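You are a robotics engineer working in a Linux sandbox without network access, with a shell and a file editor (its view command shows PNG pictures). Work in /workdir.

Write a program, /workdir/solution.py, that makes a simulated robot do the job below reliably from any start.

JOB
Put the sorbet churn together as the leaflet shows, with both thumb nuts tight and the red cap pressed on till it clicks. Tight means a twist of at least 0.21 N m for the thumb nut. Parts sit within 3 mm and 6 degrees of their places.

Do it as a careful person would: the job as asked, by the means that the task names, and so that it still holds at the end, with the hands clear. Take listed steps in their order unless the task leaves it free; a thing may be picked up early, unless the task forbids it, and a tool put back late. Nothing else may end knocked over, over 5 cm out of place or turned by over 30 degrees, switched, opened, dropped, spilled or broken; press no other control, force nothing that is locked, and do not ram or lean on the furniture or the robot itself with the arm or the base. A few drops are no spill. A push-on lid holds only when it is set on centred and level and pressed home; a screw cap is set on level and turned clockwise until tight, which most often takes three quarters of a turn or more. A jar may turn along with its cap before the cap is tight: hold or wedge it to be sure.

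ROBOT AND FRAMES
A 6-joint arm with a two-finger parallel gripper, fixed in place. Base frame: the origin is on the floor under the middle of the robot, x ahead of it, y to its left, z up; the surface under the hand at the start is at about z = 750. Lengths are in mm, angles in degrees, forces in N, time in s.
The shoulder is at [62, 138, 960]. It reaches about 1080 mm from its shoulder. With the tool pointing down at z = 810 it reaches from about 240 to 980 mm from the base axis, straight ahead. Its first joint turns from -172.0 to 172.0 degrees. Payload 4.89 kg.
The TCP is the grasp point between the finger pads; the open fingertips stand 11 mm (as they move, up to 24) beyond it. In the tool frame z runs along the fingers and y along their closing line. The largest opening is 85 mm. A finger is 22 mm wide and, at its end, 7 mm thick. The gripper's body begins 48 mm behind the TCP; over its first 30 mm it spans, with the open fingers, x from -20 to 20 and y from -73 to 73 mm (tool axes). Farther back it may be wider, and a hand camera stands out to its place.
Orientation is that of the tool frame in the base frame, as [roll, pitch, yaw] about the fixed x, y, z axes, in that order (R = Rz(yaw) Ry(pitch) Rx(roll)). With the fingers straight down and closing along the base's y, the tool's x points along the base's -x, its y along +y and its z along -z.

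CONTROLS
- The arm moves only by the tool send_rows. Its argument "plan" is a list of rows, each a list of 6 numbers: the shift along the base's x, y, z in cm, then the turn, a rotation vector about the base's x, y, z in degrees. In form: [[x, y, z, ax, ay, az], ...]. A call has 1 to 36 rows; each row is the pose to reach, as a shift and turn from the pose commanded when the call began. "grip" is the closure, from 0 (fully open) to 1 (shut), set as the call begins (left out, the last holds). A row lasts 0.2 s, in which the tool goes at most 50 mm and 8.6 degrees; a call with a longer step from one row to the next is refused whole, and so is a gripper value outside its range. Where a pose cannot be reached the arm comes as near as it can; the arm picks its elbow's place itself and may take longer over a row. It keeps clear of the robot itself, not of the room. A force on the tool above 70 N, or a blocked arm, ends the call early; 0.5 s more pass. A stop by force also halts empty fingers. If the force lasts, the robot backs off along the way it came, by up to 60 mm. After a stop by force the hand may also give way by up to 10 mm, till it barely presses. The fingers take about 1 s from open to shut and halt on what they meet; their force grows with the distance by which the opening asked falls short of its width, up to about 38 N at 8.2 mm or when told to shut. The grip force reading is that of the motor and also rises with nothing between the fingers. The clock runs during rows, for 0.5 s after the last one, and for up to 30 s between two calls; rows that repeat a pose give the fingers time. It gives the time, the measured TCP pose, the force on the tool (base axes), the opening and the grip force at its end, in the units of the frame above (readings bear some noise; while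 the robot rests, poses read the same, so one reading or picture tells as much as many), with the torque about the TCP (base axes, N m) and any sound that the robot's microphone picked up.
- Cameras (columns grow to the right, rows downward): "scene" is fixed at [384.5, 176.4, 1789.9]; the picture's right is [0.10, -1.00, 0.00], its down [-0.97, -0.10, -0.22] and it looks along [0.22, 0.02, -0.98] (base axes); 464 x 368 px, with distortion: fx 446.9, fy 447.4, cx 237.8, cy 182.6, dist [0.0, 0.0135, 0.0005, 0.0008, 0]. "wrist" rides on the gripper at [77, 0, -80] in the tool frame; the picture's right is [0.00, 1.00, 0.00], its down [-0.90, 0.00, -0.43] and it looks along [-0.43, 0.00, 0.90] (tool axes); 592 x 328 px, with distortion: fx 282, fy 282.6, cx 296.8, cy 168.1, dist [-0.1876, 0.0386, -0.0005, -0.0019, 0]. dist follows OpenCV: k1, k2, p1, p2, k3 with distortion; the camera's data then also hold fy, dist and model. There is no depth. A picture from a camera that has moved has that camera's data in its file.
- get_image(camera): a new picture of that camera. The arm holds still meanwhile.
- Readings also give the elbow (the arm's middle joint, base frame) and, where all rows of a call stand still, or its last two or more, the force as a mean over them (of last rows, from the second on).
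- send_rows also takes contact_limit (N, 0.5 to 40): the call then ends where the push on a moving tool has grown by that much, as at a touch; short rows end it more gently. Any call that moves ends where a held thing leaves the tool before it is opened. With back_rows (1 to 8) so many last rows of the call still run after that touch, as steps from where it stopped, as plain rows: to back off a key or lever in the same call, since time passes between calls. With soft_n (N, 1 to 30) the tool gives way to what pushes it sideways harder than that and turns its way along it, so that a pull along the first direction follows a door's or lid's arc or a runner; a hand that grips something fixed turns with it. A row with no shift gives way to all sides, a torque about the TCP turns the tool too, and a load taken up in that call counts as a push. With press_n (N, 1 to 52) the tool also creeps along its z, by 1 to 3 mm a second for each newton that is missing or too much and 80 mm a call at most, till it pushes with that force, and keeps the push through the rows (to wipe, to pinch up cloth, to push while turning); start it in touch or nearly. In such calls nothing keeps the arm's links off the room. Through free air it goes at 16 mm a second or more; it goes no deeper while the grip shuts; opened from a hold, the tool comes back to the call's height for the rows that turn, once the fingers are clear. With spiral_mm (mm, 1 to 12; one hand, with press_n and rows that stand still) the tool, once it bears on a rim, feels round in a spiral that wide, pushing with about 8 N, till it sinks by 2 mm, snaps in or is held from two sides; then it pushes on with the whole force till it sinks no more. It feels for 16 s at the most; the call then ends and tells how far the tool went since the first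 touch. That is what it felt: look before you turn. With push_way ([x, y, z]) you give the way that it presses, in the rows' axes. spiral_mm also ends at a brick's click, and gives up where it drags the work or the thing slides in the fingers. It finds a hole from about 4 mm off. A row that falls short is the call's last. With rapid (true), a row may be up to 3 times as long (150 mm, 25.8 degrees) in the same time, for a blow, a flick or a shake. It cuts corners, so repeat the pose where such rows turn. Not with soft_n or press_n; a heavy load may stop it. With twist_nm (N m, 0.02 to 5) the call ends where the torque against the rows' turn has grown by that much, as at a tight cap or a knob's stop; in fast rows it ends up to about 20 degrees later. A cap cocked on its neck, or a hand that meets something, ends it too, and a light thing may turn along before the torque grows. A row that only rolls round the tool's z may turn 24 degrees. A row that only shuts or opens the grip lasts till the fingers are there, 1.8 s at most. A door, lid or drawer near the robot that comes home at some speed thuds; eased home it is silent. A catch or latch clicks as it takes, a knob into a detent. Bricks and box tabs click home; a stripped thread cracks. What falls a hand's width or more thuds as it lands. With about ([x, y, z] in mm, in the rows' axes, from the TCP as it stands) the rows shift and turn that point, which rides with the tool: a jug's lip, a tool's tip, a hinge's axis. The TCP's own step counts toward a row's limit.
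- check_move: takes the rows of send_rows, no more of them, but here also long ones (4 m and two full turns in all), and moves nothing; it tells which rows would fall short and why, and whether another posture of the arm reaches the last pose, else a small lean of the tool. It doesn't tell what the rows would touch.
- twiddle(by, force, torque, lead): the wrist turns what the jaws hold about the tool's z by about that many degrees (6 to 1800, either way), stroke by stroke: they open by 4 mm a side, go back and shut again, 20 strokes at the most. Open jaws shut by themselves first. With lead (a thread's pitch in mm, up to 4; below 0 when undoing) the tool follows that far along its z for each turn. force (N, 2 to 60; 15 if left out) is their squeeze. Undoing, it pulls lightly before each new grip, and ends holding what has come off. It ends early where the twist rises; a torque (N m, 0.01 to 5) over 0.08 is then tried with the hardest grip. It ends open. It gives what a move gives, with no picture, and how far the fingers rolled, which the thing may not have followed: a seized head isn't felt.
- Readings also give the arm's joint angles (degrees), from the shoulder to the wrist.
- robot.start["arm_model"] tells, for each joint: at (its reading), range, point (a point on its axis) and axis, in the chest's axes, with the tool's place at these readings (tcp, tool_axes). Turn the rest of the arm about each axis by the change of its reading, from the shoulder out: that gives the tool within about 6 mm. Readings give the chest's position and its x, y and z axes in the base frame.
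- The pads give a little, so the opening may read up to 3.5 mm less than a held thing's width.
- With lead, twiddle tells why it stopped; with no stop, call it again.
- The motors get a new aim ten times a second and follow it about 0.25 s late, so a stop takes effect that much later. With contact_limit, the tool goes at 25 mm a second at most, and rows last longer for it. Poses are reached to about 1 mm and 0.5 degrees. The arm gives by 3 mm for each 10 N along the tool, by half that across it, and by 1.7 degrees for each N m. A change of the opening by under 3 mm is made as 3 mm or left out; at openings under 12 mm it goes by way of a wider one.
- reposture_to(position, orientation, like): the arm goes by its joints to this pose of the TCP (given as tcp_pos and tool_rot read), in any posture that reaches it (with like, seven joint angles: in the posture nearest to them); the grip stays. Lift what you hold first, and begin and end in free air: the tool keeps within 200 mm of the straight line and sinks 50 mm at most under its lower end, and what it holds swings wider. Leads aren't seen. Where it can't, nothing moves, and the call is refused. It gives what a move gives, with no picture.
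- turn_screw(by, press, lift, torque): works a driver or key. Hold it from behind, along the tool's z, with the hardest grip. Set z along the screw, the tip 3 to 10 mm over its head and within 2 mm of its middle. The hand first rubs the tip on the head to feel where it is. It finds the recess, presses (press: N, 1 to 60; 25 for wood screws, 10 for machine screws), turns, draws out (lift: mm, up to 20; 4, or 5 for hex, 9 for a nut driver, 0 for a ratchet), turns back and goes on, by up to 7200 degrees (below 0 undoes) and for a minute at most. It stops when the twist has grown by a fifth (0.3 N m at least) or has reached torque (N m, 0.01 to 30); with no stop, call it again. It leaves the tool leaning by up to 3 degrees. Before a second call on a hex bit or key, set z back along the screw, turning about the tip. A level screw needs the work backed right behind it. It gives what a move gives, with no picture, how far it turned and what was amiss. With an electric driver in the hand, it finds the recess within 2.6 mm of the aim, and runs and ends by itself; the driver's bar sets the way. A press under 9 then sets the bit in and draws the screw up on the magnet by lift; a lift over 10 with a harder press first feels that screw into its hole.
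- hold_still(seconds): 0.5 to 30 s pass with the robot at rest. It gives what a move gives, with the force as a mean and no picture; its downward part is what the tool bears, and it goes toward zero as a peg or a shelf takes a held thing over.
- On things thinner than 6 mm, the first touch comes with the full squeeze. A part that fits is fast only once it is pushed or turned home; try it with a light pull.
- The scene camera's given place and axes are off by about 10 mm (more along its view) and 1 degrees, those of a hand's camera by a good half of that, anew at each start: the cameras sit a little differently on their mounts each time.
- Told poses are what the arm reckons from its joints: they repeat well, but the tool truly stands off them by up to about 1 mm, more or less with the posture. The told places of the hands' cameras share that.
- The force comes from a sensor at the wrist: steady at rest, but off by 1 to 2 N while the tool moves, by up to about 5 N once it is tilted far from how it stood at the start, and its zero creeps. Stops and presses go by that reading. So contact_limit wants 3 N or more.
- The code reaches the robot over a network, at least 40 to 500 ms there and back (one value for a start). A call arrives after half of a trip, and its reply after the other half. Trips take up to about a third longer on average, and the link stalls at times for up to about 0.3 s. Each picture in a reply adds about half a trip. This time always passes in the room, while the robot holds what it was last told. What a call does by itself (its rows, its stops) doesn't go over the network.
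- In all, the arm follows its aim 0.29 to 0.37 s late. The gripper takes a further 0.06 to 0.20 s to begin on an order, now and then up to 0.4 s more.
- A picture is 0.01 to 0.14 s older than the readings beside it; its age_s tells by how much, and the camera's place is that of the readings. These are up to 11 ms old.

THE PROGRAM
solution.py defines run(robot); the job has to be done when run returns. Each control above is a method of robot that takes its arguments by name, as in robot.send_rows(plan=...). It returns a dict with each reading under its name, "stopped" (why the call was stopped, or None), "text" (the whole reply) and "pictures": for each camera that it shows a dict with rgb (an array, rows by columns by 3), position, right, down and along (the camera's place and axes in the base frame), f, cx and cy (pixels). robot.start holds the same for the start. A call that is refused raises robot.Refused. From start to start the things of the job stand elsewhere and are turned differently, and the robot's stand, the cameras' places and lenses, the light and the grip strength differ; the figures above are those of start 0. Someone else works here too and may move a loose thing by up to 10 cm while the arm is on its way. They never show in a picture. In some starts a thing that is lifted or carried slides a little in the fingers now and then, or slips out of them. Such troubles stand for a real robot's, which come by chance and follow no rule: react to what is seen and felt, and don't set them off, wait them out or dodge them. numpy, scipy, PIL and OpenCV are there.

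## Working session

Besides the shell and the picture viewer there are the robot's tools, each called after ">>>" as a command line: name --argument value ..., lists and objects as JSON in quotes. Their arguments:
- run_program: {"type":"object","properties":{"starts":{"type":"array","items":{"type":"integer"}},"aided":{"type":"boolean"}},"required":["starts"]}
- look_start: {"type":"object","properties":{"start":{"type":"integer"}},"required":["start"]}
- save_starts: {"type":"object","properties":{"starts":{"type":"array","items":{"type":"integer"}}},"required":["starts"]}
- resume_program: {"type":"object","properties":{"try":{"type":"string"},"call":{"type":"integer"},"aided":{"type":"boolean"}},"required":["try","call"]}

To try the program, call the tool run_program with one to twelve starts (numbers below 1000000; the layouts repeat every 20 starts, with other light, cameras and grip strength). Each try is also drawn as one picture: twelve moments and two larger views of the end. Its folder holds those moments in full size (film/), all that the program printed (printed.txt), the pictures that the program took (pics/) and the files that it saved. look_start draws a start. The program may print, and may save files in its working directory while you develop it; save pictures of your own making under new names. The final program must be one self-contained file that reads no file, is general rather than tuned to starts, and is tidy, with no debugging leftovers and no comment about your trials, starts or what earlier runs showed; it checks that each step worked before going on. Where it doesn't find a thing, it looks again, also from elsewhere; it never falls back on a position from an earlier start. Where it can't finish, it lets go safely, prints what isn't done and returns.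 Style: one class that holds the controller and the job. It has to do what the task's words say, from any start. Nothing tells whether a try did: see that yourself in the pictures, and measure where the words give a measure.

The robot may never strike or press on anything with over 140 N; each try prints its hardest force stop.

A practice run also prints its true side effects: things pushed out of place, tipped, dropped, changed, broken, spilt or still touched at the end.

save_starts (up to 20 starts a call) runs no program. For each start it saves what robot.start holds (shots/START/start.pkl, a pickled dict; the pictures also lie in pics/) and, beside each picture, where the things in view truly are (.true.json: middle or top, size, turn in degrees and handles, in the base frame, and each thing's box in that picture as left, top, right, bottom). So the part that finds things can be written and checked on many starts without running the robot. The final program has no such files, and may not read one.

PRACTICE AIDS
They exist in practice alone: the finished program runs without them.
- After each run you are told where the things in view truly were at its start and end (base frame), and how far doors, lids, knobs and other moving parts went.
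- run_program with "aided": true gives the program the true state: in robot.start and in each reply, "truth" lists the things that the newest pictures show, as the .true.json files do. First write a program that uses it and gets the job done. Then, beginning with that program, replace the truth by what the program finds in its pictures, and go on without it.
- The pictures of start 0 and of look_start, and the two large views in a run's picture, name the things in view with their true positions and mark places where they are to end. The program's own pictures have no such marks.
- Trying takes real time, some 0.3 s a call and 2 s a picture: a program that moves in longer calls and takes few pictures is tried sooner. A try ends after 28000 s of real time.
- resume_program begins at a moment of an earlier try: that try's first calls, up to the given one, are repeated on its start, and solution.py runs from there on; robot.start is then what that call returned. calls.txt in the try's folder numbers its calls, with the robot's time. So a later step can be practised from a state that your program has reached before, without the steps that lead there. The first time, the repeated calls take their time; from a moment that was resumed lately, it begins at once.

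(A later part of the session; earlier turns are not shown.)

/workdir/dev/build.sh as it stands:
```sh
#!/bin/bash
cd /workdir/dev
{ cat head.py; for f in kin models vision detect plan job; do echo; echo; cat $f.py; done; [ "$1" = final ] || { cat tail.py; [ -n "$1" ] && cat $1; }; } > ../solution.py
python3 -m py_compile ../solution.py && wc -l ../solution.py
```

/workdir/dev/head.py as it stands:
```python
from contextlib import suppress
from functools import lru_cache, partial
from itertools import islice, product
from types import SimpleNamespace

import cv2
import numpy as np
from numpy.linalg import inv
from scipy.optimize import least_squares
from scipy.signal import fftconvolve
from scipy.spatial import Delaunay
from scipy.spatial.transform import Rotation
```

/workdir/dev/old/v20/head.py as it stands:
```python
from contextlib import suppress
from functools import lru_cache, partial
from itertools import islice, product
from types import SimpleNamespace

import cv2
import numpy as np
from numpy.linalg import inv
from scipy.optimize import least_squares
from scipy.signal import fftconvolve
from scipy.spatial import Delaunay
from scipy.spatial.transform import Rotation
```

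```bash
cd /workdir/dev && ./build.sh && wc -l ../solution.py *.py | tail -50 && cat job.py
```

```text
1480 ../solution.py
  1480 ../solution.py
    38 arm2.py
    37 base.py
    44 bundle.py
   197 detect.py
     9 ed.py
    12 head.py
   641 job.py
    82 k.py
    79 kin.py
    32 lib.py
   199 models.py
    10 mont.py
    18 ov.py
   107 plan.py
    15 t1.py
    17 t10.py
    14 t11.py
    11 t12.py
    11 t13.py
    10 t14.py
    16 t15.py
    13 t16.py
    18 t17.py
    21 t18.py
    31 t19.py
    11 t2.py
    16 t20.py
     7 t21.py
    18 t22.py
    11 t23.py
    11 t24.py
    13 t25.py
    18 t3.py
    22 t4.py
    21 t5.py
    41 t6.py
    11 t7.py
     6 t8.py
    15 t9.py
    62 tail.py
    58 tri.py
   171 vision.py
    12 x1.py
    30 x2.py
    17 x3.py
     8 x4.py
     9 x5.py
  3750 total
TILTS = (0, 15, -15, 25, -25, 30, -30, 35, -35, 40, -40, 45, -45)


def handling(width, floor, seat=0, entry=15, aside=None, yaws=range(0, 360, 15), spots=(0,), tilts=(0, 15, -15), short=0,
             wiggle=0, mistaken=()):
    """How a part is handled.

    It is gripped where it is width wide, with no finger lower than floor, best at the first of the spots
    along its x, and with the tool at one of the yaws and tilts. In the churn its foot comes to the height
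    seat; it first meets something at the height entry, and stays short of its seat until it is fastened.
    With the hand shifted by aside, the camera sees past it. wiggle is how far it is turned when feeling for
    its place; mistaken lists turns that look much the same.
    """
    return SimpleNamespace(width=width, floor=floor, seat=seat, entry=entry, aside=aside, yaws=yaws, spots=spots, tilts=tilts,
                           short=short, wiggle=wiggle, mistaken=mistaken, opening=min(width + 14, 85))


HANDLING = {
    "canister": handling(80, 80, 14, 160, (-55, 0), tilts=TILTS),
    "dasher": handling(10, 103, 17.5, 160, (-55, 0), tilts=TILTS),
    "lid": handling(25.5, 11.5, 107, 169, (-55, 0)),
    "bridge": handling(36, 4, 125, 169, (-50, 38), (0, 180), (0, -40, -60, 70, -80, 85), (0,), wiggle=0.5, mistaken=(180,)),
    "nut": handling(28, 4, 141, 157, (-35, 0), range(15, 360, 30), tilts=(0,), short=6),
    "large gear": handling(23.6, 9.5, 141, 169, (-45, 0), np.arange(11.25, 360, 22.5), wiggle=5, mistaken=range(15, 90, 15)),
    "cap": handling(17.7, 2.5, 161, 169, (-30, 0), short=1),
    "small gear": handling(18.5, 14, 141, 171, (-35, 0), np.arange(22.5, 360, 45), wiggle=7, mistaken=(30, 60)),
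    "crank": handling(24.8, 2, 178, 197, (-35, 0), (0, 180, 25, -25, 155, -155), wiggle=4),
    "fallen canister": handling(80, 26.6, yaws=(0, 180), spots=(32, 0), tilts=(45, -45)),
    "fallen dasher": handling(10, 13.3, yaws=(0, 180), spots=(45, 36), tilts=(45, -45)),
    "fallen bridge": handling(7, 24, spots=(0, -30, 25, -60, 65)),
}
SURVEY = [(470, -60, 0), (480, 250, 0), (440, 560, 10), (640, 520, 30), (730, 330, 90), (700, 200, 0), (760, 150, -90),
          (700, -60, 0)]


class Trouble(Exception):
    """The job cannot go on."""


class Setback(Trouble):
    """A step did not work out, but may after a new look round."""


def upright(kind):
    return kind.removeprefix("fallen ")


def tool_pose(reading):
    pose = shift(*reading["tcp_pos"])
    pose[:3, :3] = Rotation.from_euler("xyz", reading["tool_rot"], degrees=True).as_matrix()
    return pose


def backed(tool, way):
    return tool @ shift(z=-way)


def grasp_pose(spec, spot, yaw, tilt):
    """The tool's pose in the frame of the part that it grips."""
    height = spec.floor + 8 * np.cos(np.radians(tilt)) + 11 * abs(np.sin(np.radians(tilt)))
    return backed(shift(spot, 0, height) @ turn("z", yaw) @ turn("y", tilt) @ DOWN, fingertip(spec.width) - 8)


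class Churn:
    def __init__(self, robot):
        self.robot, self.reading = robot, robot.start
        self.aim = tool_pose(robot.start)
        self.mount = self.told_mount = inv(self.aim) @ camera_pose(robot.start["pictures"]["wrist"])
        self.things, self.built = [], []
        self.held = self.in_hand = self.work_area = None
        self.clicked = False

    # Moving

    @property
    def tool(self):
        return tool_pose(self.reading)

    @property
    def opening(self):
        return float(np.clip(round(self.reading["grip_width"]), 0, 85))

    def others(self, *left_out):
        """The things that stand about, as (kind, pose)."""
        return [(thing.kind, thing.pose) for thing in self.things if all(thing is not one for one in (self.held, *left_out))]

    def load(self):
        balls = hand_balls(self.opening)
        return np.vstack([balls, carried(self.in_hand, part_balls(MODELS[self.held.kind]))]) if self.held else balls

    def send(self, poses, **options):
        """Moves through the poses and tells whether it came to the end."""
        for first in range(0, len(poses), 20):
            chunk = poses[first:first + 20]
            rows = [(between(self.aim, pose) * (0.1, 0.1, 0.1, 1, 1, 1)).tolist() for pose in chunk]
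            self.reading = self.robot.send_rows(plan=rows, **options)
            self.aim = self.tool if self.reading["stopped"] else chunk[-1]
            self.clicked |= any(sound in self.reading.get("heard", "") for sound in ("snap", "click"))
            if self.held and self.reading["grip_width"] < HANDLING[self.held.kind].width - 5:
                lost, self.held = self.held, None
                raise Setback(f"the {lost.kind} has slipped out of the fingers")
            if self.reading["stopped"]:
                return False
        return True

    def glide(self, goal, step=20.0, **options):
        return self.send(straight(self.aim, goal, step) + [goal], **options)

    def meets(self, goal, force, step=1.2):
        """Shifts the tool toward the goal till something pushes back with that force, and tells whether anything did."""
        start, way = self.aim, goal[:3, 3] - self.aim[:3, 3]
        if self.glide(goal, step, contact_limit=force):
            return False
        self.aim = shift(*way * (between(start, self.tool)[:3] @ way) / (way @ way)) @ start
        return True

    def travel(self, goal):
        poses = route(self.aim, goal, self.load(), self.others())
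        if poses is None:
            raise Setback("there is no clear way")
        if not self.send(poses + [goal] * 2):
            raise Setback(f"the arm was stopped: {self.reading['stopped']}")

    def roomiest(self, stations):
        """The first of the poses with room to spare, or else the one with the most room."""
        return max(stations, key=lambda station: min(5, clearance(station, self.load(), self.others())))

    def set_opening(self, opening):
        self.send([self.aim] * 2, grip=float(np.clip(1 - opening / 85, 0, 1)))
        self.send([self.aim] * 2)

    def home_in(self, goal, within=0.25):
        """Goes to a nearby pose in free air. Each move ends a little off, so it comes again till it is close."""
        self.glide(goal, 10)
        for attempt in range(10):
            error = between(self.tool, goal)
            if np.linalg.norm(error[:2]) < within + 0.03 * attempt and np.abs(error[3:]).max() < 0.35:
                break
            aim = moved(self.aim, error / (attempt + 2))
            self.send([moved(aim, np.array([2.5 * np.cos(2.4 * attempt), 2.5 * np.sin(2.4 * attempt), 1, 0, 0, 0])), aim, aim])

    # Seeing

    def hand(self):
        """The solids of the fingers and of what they hold, in the tool frame."""
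        solids = MODELS[self.held.kind].solids if self.held else ()
        return fingers(self.opening) + [placed(solid, self.in_hand) for solid in solids]

    def look(self):
        picture = self.robot.get_image(camera="wrist")["pictures"]["wrist"]
        tool = camera_pose(picture) @ inv(self.told_mount)
        tool[:3, 3] = self.reading["tcp_pos"]
        return make_view(picture, tool, self.hand())

    def surveys(self):
        """Yields views of the whole table, then more and more of them, taken from other places."""
        views = []
        for dx, dy, dyaw in ((0, 0, 0), (-40, 70, 40), (-10, -70, -40)):
            for x, y, yaw in SURVEY:
                station = shift(x + dx, y + dy, TABLE_Z + 295) @ turn("z", yaw + dyaw) @ DOWN
                if clearance(station, self.load(), self.others()) > 15:
                    self.travel(station)
                    views.append(self.look())
            yield views

    def matches(self, part, views, others):
        """The likeliest poses of a part on the table, each with its edge and colour match."""
        matches = [settle_pose(part, pose, views, self.mount, others) for pose in candidates(part, views, self.mount, others, 3)]
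        return sorted((match for match in matches if match[2] > 0.3), key=lambda match: -match[1] * match[2])

    def close_views(self, part, pose):
        """A view from close over a part, if the hand can get there."""
        top = max(solid.corners[:, 2].max() for solid in part.solids)
        over = shift(*pose[:2, 3], TABLE_Z + top + 80) @ turn("z", np.degrees(np.arctan2(pose[1, 3], pose[0, 3])))
        for way, yaw in product((0, 60), (0, 60, -60, 120, -120)):
            station = over @ shift(-way) @ turn("z", yaw) @ DOWN
            if clearance(station, self.load(), self.others()) > 12:
                self.travel(station)
                return [self.look()]
        return []

    def find(self, part, views, others):
        """How well the best match for a part on the table fits, and its pose or None. Weak ones get a closer look."""
        matches = [match for match in self.matches(part, views, others) if match[1] > 0.2]
        if matches and matches[0][1] < 0.4:
            matches = [settle_pose(part, pose, self.close_views(part, pose) or views, self.mount, others, 6.0, 15.0)
                       for pose, _, _ in matches]
        return max(((share * colour, pose) for pose, share, colour in matches if share > 0.28 and colour > 0.3),
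                   key=lambda match: match[0], default=(0.0, None))

    def take_stock(self):
        """Finds all things, and on the way how the camera sits on the hand."""
        for views in self.surveys():
            pairs = feature_rays(views)
            self.mount = rough_mount(pairs, self.mount)
            items = [(MODELS[kind], pose, (3, 3, 0, 0, 0, 2)) for kind in ("pail", "bridge", "lid")
                     for pose, _, _ in self.matches(MODELS[kind], views, ())[:1]]
            for heights in ((-8, 0, 8), (0,)):
                fits = [fit(items, views, raised(self.mount, height), (), (4, 4, 4, 0.5, 0.5, 0.5)) for height in heights]
                poses, self.mount, _ = max(fits, key=lambda result: result[2].sum())
                items = [(part, pose, spread) for (part, _, spread), pose in zip(items, poses)]
            leaflet = find_leaflet(pairs, views, self.mount)
            self.things, missing = [] if leaflet is None else [SimpleNamespace(kind="leaflet", pose=leaflet)], []
            for kind in ("pail", "bridge", "lid", "large gear", "crank", "cap", "canister", "dasher", "nut", "nut", "small gear"):
                _, pose = self.find(MODELS[kind], views, self.others())
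                if pose is None:
                    missing.append(kind)
                else:
                    self.things.append(SimpleNamespace(kind=kind, pose=pose))
            if not missing:
                return
        raise Trouble(f"not to be seen: {', '.join(missing)}")

    def calibrate(self):
        """Fits the camera's mount to close views of a flat part from several sides."""
        for thing in self.named("large gear") + self.named("lid") + self.named("crank") + self.named("bridge"):
            x, y = thing.pose[:2, 3]
            stations = [shift(x, y, TABLE_Z + height) @ turn("z", np.degrees(np.arctan2(y, x)) + yaw) @ DOWN
                        for height, yaw in ((150, -120), (150, 0), (150, 100), (70, 100), (70, 0), (70, -120))]
            stations, views = [station for station in stations if clearance(station, self.load(), self.others()) > 12], []
            for station in stations if len(stations) >= 5 else ():
                self.travel(station)
                views.append(self.look())
                if not self.locate(thing, views[-1:]):
                    self.look_again(thing)
                    break
            if len(views) >= 5 and self.locate(thing, views):
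                for _ in range(2):
                    items = [(MODELS[thing.kind], thing.pose, (3, 3, 0, 0, 0, 2))]
                    (thing.pose,), self.mount, _ = fit(items, views, self.mount, self.others(), (2, 2, 2, 0.4, 0.4, 0.4))
                return

    def locate(self, thing, views, reach=5.0, swing=8.0, least_share=0.3):
        """Updates the pose of a thing that is about where it was, and tells whether it is."""
        part, others = MODELS[thing.kind], self.others(thing)
        pose, share, colour = settle_pose(part, thing.pose, views, self.mount, others, reach, swing)
        if share < least_share or colour < 0.2:
            return False
        if thing.kind == "fallen canister":
            pose = mouth_first(pose, views, self.mount, others)
        turned = [refine(part, pose @ turn("z", yaw), (1, 1, 0, 0, 0, 1), views, self.mount, others)
                  for yaw in HANDLING[thing.kind].mistaken]
        thing.pose = max([(pose, share)] + turned, key=lambda match: match[1])[0]
        return True

    def locate_churn(self, views, anywhere=False):
        """Updates the poses of the pail and all that is fitted to it, and tells whether they were found."""
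        pail, others = self.built[0].pose, self.others(*self.built)
        whole = combined([(MODELS[thing.kind], inv(pail) @ thing.pose) for thing in self.built])
        pose, share, _ = settle_pose(whole, pail, views, self.mount, others, 7.0, 6.0)
        if share < 0.3:
            pose = self.find(whole, views, others)[1] if anywhere else None
            if pose is None:
                return False
            pose = pose @ turn("z", 180 * (abs(wrap(yaw_of(pose) - yaw_of(pail))) > 90))
        for thing in self.built:
            thing.pose = pose @ inv(pail) @ thing.pose
        return True

    def locate_held(self, view, spread=(0.3, 0.1, 0.3, 0.1, 0.3, 0.3)):
        """Updates the pose of the part in the hand, and tells whether it has slid or turned between the pads."""
        views, held = [SimpleNamespace(**{**vars(view), "hand": fingers(self.opening)})], MODELS[self.held.kind]
        grasp = inv(self.in_hand)
        pinch = shift(*apply(grasp, (0, 0, fingertip(self.opening) - 8))) @ turn("z", yaw_of(grasp @ DOWN))
        part, start = combined([(held, inv(pinch))], held.symmetry), view.tool @ self.in_hand @ pinch
        pose, share = refine(part, start, spread, views, self.mount)
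        slides = np.array([(x, 0, z) for x in np.arange(-1.6, 1.7, 0.8) for z in np.arange(-24, 4.1, 0.8)]) @ start[:3, :3].T
        turns = [start @ turn(axis, angle) for axis, most in (("y", 30), ("z", 12))
< truncated lines 320-387 >
...views)):
                raise Setback(f"the {thing.kind} is not where it was")
            if np.linalg.norm(between(before, thing.pose)[3:]) > 8:
                grasp = self.choose_grasp(thing, goals, freely)
                if grasp is None:
                    return False
        if np.linalg.norm(between(self.aim, backed(thing.pose @ grasp, 45))) > 10:
            self.travel(backed(thing.pose @ grasp, 45))
        self.home_in(backed(thing.pose @ grasp, 45), 0.4)
        if self.meets(self.aim @ shift(z=45), 6, 3):
            self.glide(backed(self.aim, 40), 6)
            raise Setback(f"the fingers met something by the {thing.kind}")
        self.set_opening(spec.width - 10)
        if abs(self.reading["grip_width"] - spec.width) > 3:
            self.let_go(spec.opening)
            raise Setback(f"the fingers missed the {thing.kind}")
        self.held, self.in_hand = thing, inv(self.tool) @ thing.pose
        self.in_hand[1, 3] = inv(grasp)[1, 3]
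        self.locate_held(self.look(), (1, 0.3, 0, 0, 0, 3))
        self.glide(raised(self.aim, 20), 5)
        return True

    def let_go(self, opening):
        if self.held:
            pose = self.tool @ self.in_hand
            self.held.pose = shift(*pose[:3, 3]) @ turn("z", yaw_of(pose))
        self.set_opening(opening)
        self.held = None
        self.glide(backed(self.aim, 45), 6)

    def free_spots(self, thing, kind):
        """Places among the things' first ones where a part can rest and be gripped with ease, nearest first."""
        spec, others = HANDLING[kind], self.others(thing)
        balls, hand = part_balls(MODELS[kind]), hand_balls(spec.opening)
        grasp = grasp_pose(spec, spec.spots[0], spec.yaws[0], spec.tilts[0])
        grid = np.mgrid[450:850:25, -200:700:25].reshape(2, -1).T
        for x, y in sorted(grid, key=lambda spot: np.linalg.norm(spot - thing.pose[:2, 3])):
            for yaw in sorted(range(-150, 181, 30), key=abs):
                spot = shift(x, y, TABLE_Z) @ turn("z", yaw_of(thing.pose) + yaw)
                if (self.work_area.find_simplex(apply(spot, balls[:, :3])[:, :2]).min() >= 0 and gap(carried(spot, balls), others) > 16
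                        and max(clearance(spot @ grasp @ turn("z", half), hand, others) for half in (0, 180)) > 12):
                    yield spot

    def set_down(self, spots):
        """Puts the held part on the table at the first of the spots that the hand has room for."""
        thing = self.held
        spot = next((spot for spot in spots if self.room_to_put(thing, spot, inv(self.in_hand)) > 3), None)
        if spot is None:
            raise Trouble(f"there is no room to put the {thing.kind} down")
        self.travel(raised(spot, 25) @ inv(self.in_hand))
        self.locate_held(self.look())
        self.glide(raised(spot, 12) @ inv(self.in_hand), 5)
        self.meets(raised(self.aim, -20), 4)
        self.let_go(HANDLING[thing.kind].opening)
        thing.pose[2, 3] = TABLE_Z

    def draw_out(self):
        """Lifts the held part clear of the churn."""
        below = -self.height_over(shift(z=TABLE_Z + HANDLING[self.held.kind].entry + 15))
        if below > 0 and self.meets(raised(self.aim, below), 9, 3):
            raise Trouble(f"the {self.held.kind} is stuck")

    def put_back(self):
        self.draw_out()
        self.set_down(self.free_spots(self.held, self.held.kind))

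    def fetch(self, thing, goals):
        """Picks a part up; if it cannot be gripped properly where it stands, it is moved to a better place first."""
        if not self.pick(thing, goals):
            spots = list(islice(self.free_spots(thing, thing.kind), 60))
            if not self.pick(thing, spots, freely=True):
                raise Trouble(f"the {thing.kind} cannot be gripped where it stands")
            self.set_down(spots)
            if not self.pick(thing, goals):
                raise Setback(f"the {thing.kind} is hard to get at")

    def stand_up(self, thing):
        """Sets a part that has fallen over on its foot again."""
        kind = upright(thing.kind)
        if kind == "bridge":
            self.roll_back(thing)
            return
        spots = list(islice(self.free_spots(thing, kind), 60))
        if not self.held:
            self.fetch(thing, [spot @ inv(RESTS[kind]) for spot in spots])
        thing.kind, self.in_hand = kind, self.in_hand @ RESTS[kind]
        self.set_down(spots)

    def roll_back(self, bridge):
        """Pushes the upper edge of the fallen bridge till it drops onto its feet."""
        spec = HANDLING[bridge.kind]
        strokes = [[bridge.pose @ shift(spot, y, spec.floor + fingertip(0) + up) @ turn("z", yaw) @ DOWN
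                    for y, up in ((36, 40), (36, 0), (-4, 0), (-4, 40))] for spot, yaw in product(spec.spots, (90, -90))]
        stroke = next((stroke for stroke in strokes
                       if min(clearance(pose, hand_balls(0), self.others(bridge)) for pose in stroke) > 3), None)
        if stroke is None:
            raise Trouble("the fallen bridge cannot be got at")
        self.set_opening(0)
        self.travel(stroke[0])
        if not self.meets(stroke[1], 6, 3):
            self.meets(stroke[2], 6, 2)
        self.glide(raised(self.aim, 40), 6)
        self.set_opening(85)
        self.look_again(bridge)
        if bridge.kind != "bridge":
            raise Setback("the bridge still lies on its side")

    # Fitting

    def seat_of(self, kind, guide, x):
        """Where a part belongs: at x along the guide, which is a part of the churn."""
        seat = guide.pose @ shift(x)
        seat[2, 3] = TABLE_Z + HANDLING[kind].seat
        if kind == "small gear":
            seat = seat @ turn("z", -2 * wrap(yaw_of(self.named("large gear")[0].pose) - yaw_of(seat), 15))
        return seat

    def fit_part(self, thing, guide, x=0.0):
        """Fits a part at x along the guide."""
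        spec = HANDLING[thing.kind]
        yaws = range(0, 360, {"bridge": 180, "crank": 90}.get(thing.kind, MODELS[thing.kind].symmetry or 15))
        for attempt in range(8):
            try:
                if attempt:
                    self.look_again(thing)
                if thing.kind != upright(thing.kind):
                    self.stand_up(thing)
                if not self.held:
                    self.fetch(thing, [self.seat_of(thing.kind, guide, x) @ turn("z", yaw) for yaw in yaws])
                goal = self.bring(guide, x, yaws)
                self.insert(goal)
                break
            except Setback as setback:
                print(f"Trying again: {setback}.")
        else:
            raise Trouble(f"the {thing.kind} could not be fitted")
        if thing.kind == "nut":
            self.screw(goal)
        if thing.kind in ("large gear", "small gear", "crank"):
            self.square_up()
        if thing.kind == "cap":
            self.press(8)
        self.let_go(spec.opening)
        thing.pose[2, 3] = goal[2, 3]
        self.built.append(thing)
        if thing.kind == "cap" and not self.clicked:
            self.press_with_fingertips(thing)
        self.check_seated(thing, goal)

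    def bring(self, guide, x, yaws):
        """Carries the held part to just over its place, and returns that place."""
        thing, spec, grasp = self.held, HANDLING[self.held.kind], inv(self.in_hand)
        seat, above = self.seat_of(thing.kind, guide, x), spec.entry - spec.seat

        def merit(yaw):
            goal = seat @ turn("z", yaw)
            room = self.room_to_put(thing, goal, grasp)
            outward = thing.kind == "crank" and abs(wrap(yaw_of(goal) - yaw_of(self.named("bridge")[0].pose))) < 46
            return min(room, 8) + 8 * outward - abs(joints_for(goal @ grasp)[5]) / 100 if room > 0.5 else -np.inf

        yaw = max(yaws, key=merit)
        if merit(yaw) == -np.inf:
            self.put_back()
            raise Setback(f"the {thing.kind} cannot be fitted with this grip")
        overs = [raised(seat, above + 20) @ turn("z", yaw + extra) @ grasp
                 for extra in ((90, -90, 60, -60) if thing.kind == "bridge" else (0, 45, -45, 90, -90, 135, -135))]
        stations = [shift(*over[:2, :2] @ spec.aside) @ over for over in overs]
        self.travel(self.roomiest(stations))
        views = [self.look()]
        self.locate_held(views[0])
        if not self.locate_churn(views):
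            raise Setback("the pail is not where it was")
        guide.pose, _ = refine(MODELS[guide.kind], guide.pose, (0.7, 0.7, 0, 0, 0, 0.7), views, self.mount, self.others(guide))
        goal = self.seat_of(thing.kind, guide, x) @ turn("z", yaw)
        self.travel(raised(goal, above + 12) @ inv(self.in_hand))
        return goal

    def height_over(self, goal):
        return (self.tool @ self.in_hand)[2, 3] - goal[2, 3]

    def insert(self, goal):
        spec, self.clicked = HANDLING[self.held.kind], False
        for _ in range(3):
            self.locate_held(self.look())
            self.home_in(raised(goal, spec.entry - spec.seat + 3) @ inv(self.in_hand))
            if self.feel_way_in(goal):
                return
            self.draw_out()
        kind = self.held.kind
        self.put_back()
        raise Setback(f"the {kind} does not go home")

    def feel_way_in(self, goal):
        """Lowers the held part, trying spots round about wherever it bears too early; tells whether it came to the goal."""
        spec, lowest, misses = HANDLING[self.held.kind], np.inf, 0
        while misses < 14:
            self.meets(raised(self.aim, -self.height_over(goal) - 4), 8 if misses else 4)
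            if self.height_over(goal) < spec.short + 4 or self.clicked and self.held.kind == "cap":
                return True
            if self.locate_held(self.look()):
                return self.height_over(goal) < spec.short + 4
            height = self.height_over(goal)
            if height < lowest - 0.7:
                lowest, middle, misses = height, shift(*between(goal, self.tool @ self.in_hand)[:2]) @ goal, 0
            radius, bearing = 0.45 * np.sqrt(misses), 2.4 * misses
            six = np.array([radius * np.cos(bearing), radius * np.sin(bearing), height + 2.5, 0, 0, spec.wiggle * np.sin(1.9 * misses)])
            clear, beside = raised(self.aim, 2.5), moved(middle, six) @ inv(self.in_hand)
            self.send([clear] * 2 + straight(clear, beside, 20) + [beside])
            misses += 1
        return False

    def square_up(self):
        """Turns the held part of the drive on its axle till it stands square to the pail."""
        off = wrap(yaw_of(self.tool @ self.in_hand) - yaw_of(self.built[0].pose), 90)
        if 1.5 < abs(off) < 20:
            self.glide(self.aim @ self.in_hand @ turn("z", -off) @ inv(self.in_hand), 6, twist_nm=0.15)

    def screw(self, goal):
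        """Turns the held nut down till it is tight. Between the turns the hand is set straight over the stud."""
        x, y = (self.tool @ self.in_hand)[:2, 3]
        lowest, to_go = (goal @ inv(self.in_hand))[2, 3], self.height_over(goal)
        for torque in (0.3, 0.3, 0.3, 0.3, 0.3, 0.3, 0.27, 0.25):
            self.reading = self.robot.twiddle(by=720, force=20, torque=torque, lead=PITCH)
            self.aim = self.tool
            to_go -= PITCH * self.reading.get("fingers rolled", 0) / 360
            if "torque asked for" in (self.reading["stopped"] or "") and to_go < 2.5:
                return
            self.glide(shift(x, y, lowest + max(to_go - 1, 0)) @ turn("z", yaw_of(self.aim @ DOWN)) @ DOWN, 5)
        self.let_go(HANDLING["nut"].opening)
        raise Trouble("a nut does not come tight")

    def press(self, steps):
        """Presses down step by step till something has clicked, and eases off."""
        rest = self.reading["ft_force"][2]
        for _ in range(steps):
            if self.clicked or self.reading["ft_force"][2] > rest + 35:
                break
            self.glide(raised(self.aim, -1.5), 0.8)
        self.glide(self.tool, 2)

    def press_with_fingertips(self, cap):
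        over = shift(*cap.pose[:2, 3], cap.pose[2, 3] + fingertip(0) + 25) @ turn("z", yaw_of(self.aim @ DOWN)) @ DOWN
        self.set_opening(0)
        self.home_in(over, 0.5)
        self.meets(raised(self.aim, -16), 4)
        self.press(12)
        self.glide(raised(self.aim, 35), 6)
        if not self.clicked:
            raise Trouble("the cap does not click")

    def check_seated(self, thing, goal):
        """Makes sure that a part that was let go of sits at its place."""
        self.set_opening(85)
        for station in (self.aim, raised(self.aim, 30) @ turn("z", 60), raised(self.aim, 30) @ turn("z", -60)):
            if clearance(station, self.load(), self.others()) > 2:
                self.travel(station)
                pose, share = refine(MODELS[thing.kind], thing.pose, (1, 1, 1, 0, 0, 2), [self.look()], self.mount, self.others(thing))
                if share > 0.25 and np.linalg.norm(between(goal, pose)[:3]) < 3.5:
                    thing.pose = shift(*pose[:2, 3], goal[2, 3]) @ turn("z", yaw_of(pose))
                    return
        raise Trouble(f"the {thing.kind} is not seen at its place")

    # The job

    def assemble(self):
        self.take_stock()
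        self.built = self.named("pail")
        self.work_area = Delaunay(np.vstack([apply(pose, MODELS[kind].solids[0].corners)[:, :2] for kind, pose in self.others()]))
        self.calibrate()
        one = {thing.kind: thing for thing in self.things}
        self.fit_part(one["canister"], one["pail"])
        self.fit_part(one["dasher"], one["pail"])
        self.fit_part(one["lid"], one["dasher"])
        self.fit_part(one["bridge"], one["pail"])
        for nut, x in zip(self.named("nut"), (STUD_X, -STUD_X)):
            self.fit_part(nut, one["pail"], x)
        self.fit_part(one["large gear"], one["dasher"])
        self.fit_part(one["cap"], one["dasher"])
        self.fit_part(one["small gear"], one["bridge"], PIN_X)
        self.fit_part(one["crank"], one["small gear"])

    def leave(self):
        """Puts down what is still in the hand and takes the hand away."""
        failures = (Trouble, self.robot.Refused)
        with suppress(*failures):
            if self.held:
                self.put_back()
        with suppress(*failures):
            if self.held:
                self.meets(raised(self.aim, -self.height_over(shift(z=TABLE_Z)) - 4), 4)
                self.let_go(HANDLING[self.held.kind].opening)
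        with suppress(*failures):
            self.travel(tool_pose(self.robot.start))

    def run(self):
        try:
            self.assemble()
            print("The churn is put together.")
        except (Trouble, self.robot.Refused) as trouble:
            left = [thing.kind for thing in self.things if thing.kind in HANDLING and not self.is_built(thing)]
            print(f"Not done: {trouble}. Not fitted: {', '.join(left) or 'nothing else'}.")
        self.leave()


def run(robot):
    Churn(robot).run()
```

```bash
cd /workdir/dev && sed -n 236,320p job.py
```

```text
        pose, share, colour = settle_pose(part, thing.pose, views, self.mount, others, reach, swing)
        if share < least_share or colour < 0.2:
            return False
        if thing.kind == "fallen canister":
            pose = mouth_first(pose, views, self.mount, others)
        turned = [refine(part, pose @ turn("z", yaw), (1, 1, 0, 0, 0, 1), views, self.mount, others)
                  for yaw in HANDLING[thing.kind].mistaken]
        thing.pose = max([(pose, share)] + turned, key=lambda match: match[1])[0]
        return True

    def locate_churn(self, views, anywhere=False):
        """Updates the poses of the pail and all that is fitted to it, and tells whether they were found."""
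        pail, others = self.built[0].pose, self.others(*self.built)
        whole = combined([(MODELS[thing.kind], inv(pail) @ thing.pose) for thing in self.built])
        pose, share, _ = settle_pose(whole, pail, views, self.mount, others, 7.0, 6.0)
        if share < 0.3:
            pose = self.find(whole, views, others)[1] if anywhere else None
            if pose is None:
                return False
            pose = pose @ turn("z", 180 * (abs(wrap(yaw_of(pose) - yaw_of(pail))) > 90))
        for thing in self.built:
            thing.pose = pose @ inv(pail) @ thing.pose
        return True

    def locate_held(self, view, spread=(0.3, 0.1, 0.3, 0.1, 0.3, 0.3)):
        """Updates the pose of the part in the hand, and tells whether it has slid or turned between the pads."""
        views, held = [SimpleNamespace(**{**vars(view), "hand": fingers(self.opening)})], MODELS[self.held.kind]
        grasp = inv(self.in_hand)
        pinch = shift(*apply(grasp, (0, 0, fingertip(self.opening) - 8))) @ turn("z", yaw_of(grasp @ DOWN))
        part, start = combined([(held, inv(pinch))], held.symmetry), view.tool @ self.in_hand @ pinch
        pose, share = refine(part, start, spread, views, self.mount)
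        slides = np.array([(x, 0, z) for x in np.arange(-1.6, 1.7, 0.8) for z in np.arange(-24, 4.1, 0.8)]) @ start[:3, :3].T
        turns = [start @ turn(axis, angle) for axis, most in (("y", 30), ("z", 12))
                 for angle in sorted(np.arange(-most, most + 1, 1.5), key=abs)]
        slid = search(part, turns, slides, views, self.mount, (), 1.5)
        slid, slid_share = refine(part, slid, (0.4, 0.1, 1.5, 0.1, 1, 1), views, self.mount)
        has_slid = slid_share > share + 0.08 and np.linalg.norm(between(pose, slid)) > 1.2
        self.in_hand = inv(view.tool) @ (slid if has_slid else pose) @ inv(pinch)
        view.hand = self.hand()
        return has_slid

    def look_again(self, wanted):
        """Surveys the table anew till the churn and the wanted thing are found, and notes what has been moved."""
        for views in self.surveys():
            loose = [thing for thing in self.things if thing is not self.held and thing.kind in HANDLING and not self.is_built(thing)]
            astray = [thing for thing in loose if not self.locate(thing, views, 2.0, 2.0, 0.4)]
            found = self.locate_churn(views, anywhere=True)
            for thing in astray:
                kinds = [kind for kind in MODELS if upright(kind) == upright(thing.kind)]
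                _, pose, kind = max(((*self.find(MODELS[kind], views, self.others(*astray)), kind) for kind in kinds),
                                    key=lambda match: match[0])
                if pose is not None:
                    thing.kind, thing.pose, astray = kind, pose, [other for other in astray if other is not thing]
                    self.locate(thing, views)
            if found and all(thing is not wanted for thing in astray):
                return
        raise Trouble(f"the {wanted.kind if found else 'pail'} is not to be seen")

    def named(self, kind):
        return [thing for thing in self.things if thing.kind == kind]

    def is_built(self, thing):
        return any(thing is one for one in self.built)

    # Picking up

    def choose_grasp(self, thing, goals, freely=False):
        """The best grasp that also lets the part be put at one of the goals, or None."""
        spec, others = HANDLING[thing.kind], self.others(thing)
        hand, options = hand_balls(spec.opening), []
        for spot, yaw, tilt in product(spec.spots if freely else spec.spots[:1], spec.yaws, TILTS if freely else spec.tilts):
            grasp = grasp_pose(spec, spot, yaw, tilt)
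            tool = thing.pose @ grasp
            if joints_for(tool) is not None:
                room = min(clearance(backed(tool, way), hand, others) for way in (0, 20, 40, 60))
                if room > (1 if freely else 3) and gap(carried(tool, hand), [(thing.kind, thing.pose)]) > 0.5:
                    cost = 0.4 * abs(tilt) - 0.1 * tilt + abs(joints_for(tool)[5]) / 100 + abs(spot) / 20
                    options.append((cost - min(room, 14), grasp))
        for _, grasp in sorted(options, key=lambda option: option[0]):
            if any(self.room_to_put(thing, goal, grasp) > 1 for goal in goals):
                return grasp
        return None

    def room_to_put(self, thing, goal, grasp):
        """The hand's clearance while it brings a part down to the goal and lets go."""
```

```bash
cd /workdir/dev && cat head.py kin.py models.py
```

```text
from contextlib import suppress
from functools import lru_cache, partial
from itertools import islice, product
from types import SimpleNamespace

import cv2
import numpy as np
from numpy.linalg import inv
from scipy.optimize import least_squares
from scipy.signal import fftconvolve
from scipy.spatial import Delaunay
from scipy.spatial.transform import Rotation
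def turn(axis, degrees):
    """The pose of a turn about the x, y or z axis."""
    pose = np.eye(4)
    i, j = {"x": (1, 2), "y": (2, 0), "z": (0, 1)}[axis]
    c, s = np.cos(np.radians(degrees)), np.sin(np.radians(degrees))
    pose[i, i], pose[i, j], pose[j, i], pose[j, j] = c, -s, s, c
    return pose


def shift(x=0.0, y=0.0, z=0.0):
    pose = np.eye(4)
    pose[:3, 3] = x, y, z
    return pose


def nudge(six):
    """The pose of a shift (mm) and a rotation vector (degrees)."""
    pose = shift(*six[:3])
    pose[:3, :3] = Rotation.from_rotvec(six[3:], degrees=True).as_matrix()
    return pose


def between(start, end):
    """The shift and rotation vector, in the base's axes, that lead from one pose to another."""
    spin = Rotation.from_matrix(end[:3, :3] @ start[:3, :3].T).as_rotvec(degrees=True)
    return np.r_[end[:3, 3] - start[:3, 3], spin]


def moved(pose, six):
    """A pose after a shift and a turn about its own origin, both in the base's axes."""
    result = shift(*(pose[:3, 3] + six[:3]))
    result[:3, :3] = nudge(six)[:3, :3] @ pose[:3, :3]
    return result


def apply(pose, points):
    return np.asarray(points, float) @ pose[:3, :3].T + pose[:3, 3]


def yaw_of(pose):
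    return np.degrees(np.arctan2(pose[1, 0], pose[0, 0]))


def wrap(degrees, period=360.0):
    return (degrees + period / 2) % period - period / 2


DOWN = turn("y", 180)
ROOT = shift(60, 0, 960)
UPPER_ARM, FOREARM, WRIST, SIDE, HAND = 425.0, 392.0, 100.0, 134.0, 242.1
JOINT_RANGE = np.array([[-160, 160], [-60, 105], [16, 150], [-55, 260], [15, 165], [-168, 168]])


def links(joints):
    """The frames of shoulder, elbow, first wrist joint, second wrist joint and tool."""
    shoulder = ROOT @ turn("z", joints[0]) @ turn("y", joints[1])
    elbow = shoulder @ shift(z=UPPER_ARM) @ turn("y", joints[2])
    pitch = elbow @ shift(z=FOREARM) @ turn("y", -joints[3])
    roll = pitch @ shift(WRIST, SIDE) @ turn("x", 90 - joints[4])
    return shoulder, elbow, pitch, roll, roll @ shift(z=-HAND) @ turn("z", -joints[5]) @ DOWN


def joints_for(tool, slack=0.0):
    """The joint angles of the elbow-up posture for a tool pose, or None out of reach."""
    x, y, z = apply(tool, (0, 0, -HAND)) - ROOT[:3, 3]
    radius = np.hypot(x, y)
    if radius < 2 * SIDE:
        return None
    pan = np.degrees(np.arctan2(y, x) - np.arcsin(SIDE / radius))
    m = turn("z", -pan) @ tool @ DOWN
    pitch, roll, spin = np.arctan2(m[0, 2], m[2, 2]), np.arcsin(-m[1, 2]), np.arctan2(m[1, 0], m[1, 1])
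    out, up = np.sqrt(radius ** 2 - SIDE ** 2) - WRIST * np.cos(pitch), z + WRIST * np.sin(pitch)
    cosine = (out ** 2 + up ** 2 - UPPER_ARM ** 2 - FOREARM ** 2) / (2 * UPPER_ARM * FOREARM)
    if abs(cosine) > 1:
        return None
    bend = np.arccos(cosine)
    lean = np.arctan2(out, up) - np.arctan2(FOREARM * np.sin(bend), UPPER_ARM + FOREARM * cosine)
    joints = np.r_[pan, np.degrees([lean, bend, lean + bend - pitch, np.pi / 2 - roll, -spin])]
    return joints if np.all((joints + slack > JOINT_RANGE[:, 0]) & (joints - slack < JOINT_RANGE[:, 1])) else None
def ring(radius, x=0.0, corners=32, phase=0.0):
    angles = np.radians(phase + np.arange(corners) * 360 / corners)
    return np.c_[x + radius * np.cos(angles), radius * np.sin(angles)]


def oblong(x0, x1, half_width):
    return np.array([[x0, -half_width], [x1, -half_width], [x1, half_width], [x0, half_width]], float)


def square(side):
    return oblong(-side / 2, side / 2, side / 2)


def teeth(count, flank, phase):
    """A gear's outline from its flank, given as (radius, half thickness) from root to tip."""
    tooth = [(r, -half, 0) for r, half in flank] + [(r, half, 0) for r, half in flank[::-1]]
    return np.vstack([apply(turn("z", phase + k * 360 / count), tooth)[:, :2] for k in range(count)])


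def contour(outline, z, spacing=1.5):
    """Points on a level outline, as rows of place and direction."""
    sides = np.roll(outline, -1, axis=0) - outline
    lengths = np.linalg.norm(sides, axis=1)
    rows = []
    for start, side, length in zip(outline, sides, lengths):
        count = max(1, int(length / spacing))
        rows += [(*(start + side * (k + 0.5) / count), z, *side / length, 0) for k in range(count)]
    return np.array(rows)


def circle(radius, z, x=0.0):
    corners = int(np.clip(4 * radius, 16, 96))
    return contour(ring(radius / np.cos(np.pi / corners), x, corners), z, np.inf)


def uprights(corners, z0, z1):
    """Points on upright edges, as rows of place and direction."""
    heights = np.linspace(z0, z1, int(np.clip((z1 - z0) / 1.5, 3, 30)) + 2)[1:-1]
    return np.array([(x, y, z, 0, 0, 1) for x, y in corners for z in heights], float)


def prism(outline, z0, z1):
    """A convex upright solid, with its corners and its faces (rows of outward normal and offset)."""
    sides = np.roll(outline, -1, axis=0) - outline
    normals = np.c_[sides[:, 1], -sides[:, 0]] / np.linalg.norm(sides, axis=1)[:, None]
    walls = np.c_[normals, np.zeros(len(outline)), np.sum(normals * outline, axis=1)]
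    return SimpleNamespace(faces=np.vstack([walls, [0, 0, -1, -z0], [0, 0, 1, z1]]),
                           corners=np.array([(x, y, z) for x, y in outline for z in (z0, z1)], float))


def placed(solid, pose):
    normals = solid.faces[:, :3] @ pose[:3, :3].T
    return SimpleNamespace(faces=np.c_[normals, solid.faces[:, 3] + normals @ pose[:3, 3]], corners=apply(pose, solid.corners))


def drum(radius, z0, z1, x=0.0):
    return prism(ring(radius, x, 20), z0, z1)


def tube(inner, outer, z0, z1):
    inside, outside = ring(inner, corners=10), ring(outer / np.cos(np.pi / 14), corners=10)
    return [prism(np.array([inside[k - 1], outside[k - 1], outside[k], inside[k]]), z0, z1) for k in range(10)]


def rod(radius, z0, z1, x=0.0):
    return radius, z1 - z0, shift(x, 0, z0)


def outlines(cylinder, eye):
    """The two edges that a rod shows from a place, none if it is seen end on."""
    radius, length, foot = cylinder
    x, y, z = apply(inv(foot), eye)
    if np.hypot(x, y) < radius + 0.12 * abs(z):
        return np.zeros((0, 6))
    angles = np.arctan2(y, x) + np.array([-1, 1]) * np.arccos(radius / np.hypot(x, y))
    return placed_edges(uprights(radius * np.c_[np.cos(angles), np.sin(angles)], 0, length), foot)


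def placed_edges(edges, pose):
    return np.c_[apply(pose, edges[:, :3]), edges[:, 3:] @ pose[:3, :3].T]


def dots(colour, z, places):
    return colour, np.c_[places, np.full(len(places), z)]


def model(edges, solids, rods=(), colours=(), symmetry=0):
    """A part in its own frame, foot at the origin.

    edges are its sharp edges, rods the cylinders whose outlines depend on the view, solids what hides
    things, colours the points of known colour, and symmetry the least turn that leaves it looking the
    same (0 if it is round). Its level edges serve to spot it on the table.
    """
    edges, size = np.vstack(edges), max(np.linalg.norm(solid.corners, axis=1).max() for solid in solids)
    return SimpleNamespace(edges=edges, level=edges[(edges[:, 5] == 0) & (edges[:, 2] > 0)], solids=solids, rods=rods,
                           colours=colours, symmetry=symmetry, size=size)


def combined(members, symmetry=180):
    """One model of parts that are given as (model, pose)."""
    return model([placed_edges(part.edges, pose) for part, pose in members],
                 [placed(solid, pose) for part, pose in members for solid in part.solids],
                 [(radius, length, pose @ foot) for part, pose in members for radius, length, foot in part.rods],
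                 [(colour, apply(pose, points)) for part, pose in members for colour, points in part.colours], symmetry)


def fallen(kind, colours):
    """The model of a part that has fallen over and come to rest on its side."""
    part = combined([(MODELS[kind], RESTS[kind])], 360)
    edges = np.vstack([part.edges] + [outlines(cylinder, (0, 0, 1000)) for cylinder in part.rods])
    part.level, part.colours = edges[(np.abs(edges[:, 5]) < 0.6) & (edges[:, 2] > 12)], colours
    part.level[:, 2] = 4 * np.round(part.level[:, 2] / 4)
    return part


STUD_X, PIN_X, HANDLE_X, PITCH = 88.0, 44.6, 55.0, 1.0
LEAFLET_SLANT = 0.715
LEAFLET_UP = np.array([LEAFLET_SLANT, 1, 0]) / np.hypot(LEAFLET_SLANT, 1)
BRACKETS = oblong(74.7, 100, 13), oblong(-100, -74.7, 13)
PADDLES = oblong(5, 36.1, 1.6), oblong(-36.1, -5, 1.6)
PADDLES += tuple(paddle @ turn("z", 90)[:2, :2] for paddle in PADDLES)
LARGE_TEETH = teeth(24, [(26.8, 2.05), (29.4, 1.75), (31.95, 0.7)], 0)
SMALL_TEETH = teeth(12, [(12.1, 1.7), (14.8, 1.7), (17.1, 0.6)], 15)

MODELS = {
    "pail": model(
        [circle(74.9, 105), circle(66.8, 105)] + [contour(b, 124) for b in BRACKETS],
        [drum(66, 0, 45), drum(71, 45, 80)] + tube(68, 74, 80, 105) + [prism(b, 120, 124) for b in BRACKETS]
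        + [prism(oblong(x - 2, x + 2, 13), 72, 120) for x in (78, -78)] + [drum(3, 124, 157, x) for x in (STUD_X, -STUD_X)],
        [rod(3, 125, 155, x) for x in (STUD_X, -STUD_X)],
        [dots("wood", 105, ring(71)), dots("green", 124, np.vstack([ring(8, x, 8) for x in (STUD_X, -STUD_X)]))], 180),
    "canister": model(
        [circle(40, 100), circle(38.4, 100), circle(40, 2)], [drum(40, 0, 100)], [rod(40, 3, 97)],
        [dots("grey", 100, ring(30)), dots("grey", 50, ring(20))]),
    "dasher": model(
        [contour(p, 80) for p in PADDLES] + [uprights(np.vstack([p[np.hypot(*p.T) > 30] for p in PADDLES]), 0, 80),
                                             contour(square(6.5), 143, 0.8), uprights(square(6.6), 123, 143)],
        [prism(p, 0, 80) for p in PADDLES] + [drum(5, 0, 123), prism(square(6.6), 123, 143), drum(2.3, 143, 151)],
        [rod(5, 82, 122), rod(2.3, 143, 150)],
        [dots("grey", 80, ring(20)), dots("busy", 40, ring(18))], 90),
    "lid": model(
        [circle(43, 10), circle(13, 23.5), circle(5.7, 23.8)],
        [drum(37, 0, 7), drum(43, 7, 10), drum(13, 10, 23.6)], [rod(12.9, 11, 23)],
        [dots("blue", 10, np.vstack([ring(24), ring(38)]))]),
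    "bridge": model(
        [contour(oblong(-103, 103, 18), 15.8, 3), contour(oblong(-103, 103, 18), 9, 6), circle(5.7, 16),
         circle(3.45, 16, STUD_X), circle(3.45, 16, -STUD_X)],
        [prism(oblong(-103, 103, 18), 8.9, 15.9), drum(3.1, 16, 46, PIN_X)], [rod(3.1, 17, 42, PIN_X)],
        [dots("green", 16, contour(oblong(-98, 98, 13), 16, 10)[:, :2])], 360),
    "nut": model(
        [contour(ring(14.05, corners=12), 15.3), contour(ring(13.9, corners=12), 5.5), circle(3.15, 15.8)],
        [drum(8, 0, 5.5), prism(ring(14, corners=12), 5.5, 15.4)], [rod(13.6, 6, 15)],
        [dots("black", 16, np.vstack([ring(7, corners=8), ring(11, corners=16)]))], 30),
    "large gear": model(
        [contour(LARGE_TEETH, 8), contour(LARGE_TEETH, 0.5), circle(12, 19.6), contour(square(7.5), 20, 0.6)],
        [drum(28, 0, 8), drum(12, 8, 19.7)], [rod(11.8, 9, 19)],
        [dots("brass", 8, np.vstack([ring(18), ring(24)]))], 90),
    "cap": model(
        [circle(9, 11.9), circle(8.75, 0.3)], [drum(8.9, 0, 12.2)], [rod(8.8, 1, 11)],
        [dots("red", 12, np.vstack([ring(3, corners=4), ring(6, corners=12)]))]),
    "small gear": model(
        [contour(SMALL_TEETH, 8), contour(SMALL_TEETH, 0.3), circle(10, 35.9), contour(square(9.75), 55.6, 0.8),
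         uprights(square(9.8), 36, 55)],
        [drum(13.5, 0, 8), drum(10, 8, 36), prism(square(9.8), 36, 55.7)], [rod(9.9, 9, 35)],
        [dots("busy", 8, ring(13, corners=12)), dots("grey", 36, ring(7, corners=12)), dots("busy", 36, ring(7))], 90),
    "crank": model(
        [circle(12.25, 16.5), circle(12.2, 0), contour(square(10.5), 17, 0.8), contour(oblong(8, 63.5, 7), 5.5),
         contour(oblong(8, 63.5, 6.8), 0.3)],
        [drum(12.3, 0, 16.6), prism(oblong(8, 63.5, 6.9), 0, 5.6), drum(7, 7, 24, HANDLE_X), drum(10, 24, 43, HANDLE_X)],
        [rod(12.15, 1, 15), rod(10, 30, 40, HANDLE_X)],
        [dots("green", 16, ring(9.5, corners=12)), dots("green", 6, [(x, 0) for x in range(16, 40, 3)]),
         dots("wood", 42, ring(5, HANDLE_X, 10))], 360),
    "leaflet": model(
        [np.array([(LEAFLET_SLANT * y, y, z, *LEAFLET_UP) for y in range(10, 260, 6) for z in (-210, 210)]),
         np.array([(LEAFLET_SLANT * 2, 2, z, 0, 0, 1) for z in range(-205, 206, 10)])],
        [prism(np.array([[0.0, 0], [200, 0], [LEAFLET_SLANT * 265, 265]]), -210, 210)]),
}
RESTS = {"canister": shift(-50, 0, 40) @ turn("y", 90),
         "dasher": shift(-60, 0, 26.7) @ turn("y", 90) @ turn("z", 45),
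         "bridge": turn("x", -116.4) @ shift(0, -18, -15.9)}
MODELS.update({
    "fallen canister": fallen("canister", [dots("grey", 78, oblong(-30, 30, 10))]),
    "fallen dasher": fallen("dasher", [dots("busy", 40, ring(14, -20)), dots("grey", 32, [(x, 0) for x in range(25, 60, 3)])]),
    "fallen bridge": fallen("bridge", [dots("green", 33.5, [(x, 12.9) for x in range(-95, 96, 5)])]),
})


def fingertip(opening):
    """How far the fingertips stand beyond the TCP."""
    return np.sqrt(57.1 ** 2 - (opening / 2 - 4.9) ** 2) - 32


def fingers(opening):
    """The solids of both fingers in the tool frame."""
    y, z = opening / 2, fingertip(opening)
    boxes = [(11.5, y, y + 8, z - 38, z), (9, y + 7, y + 15, z - 45, z - 8), (18, y, y + 32, z - 62, z - 33),
             (20, 0, 73, -80, -48)]
    return [prism(side * np.array([[-half, y0], [half, y0], [half, y1], [-half, y1]]), z0, z1)
            for half, y0, y1, z0, z1 in boxes for side in (1, -1)]
```

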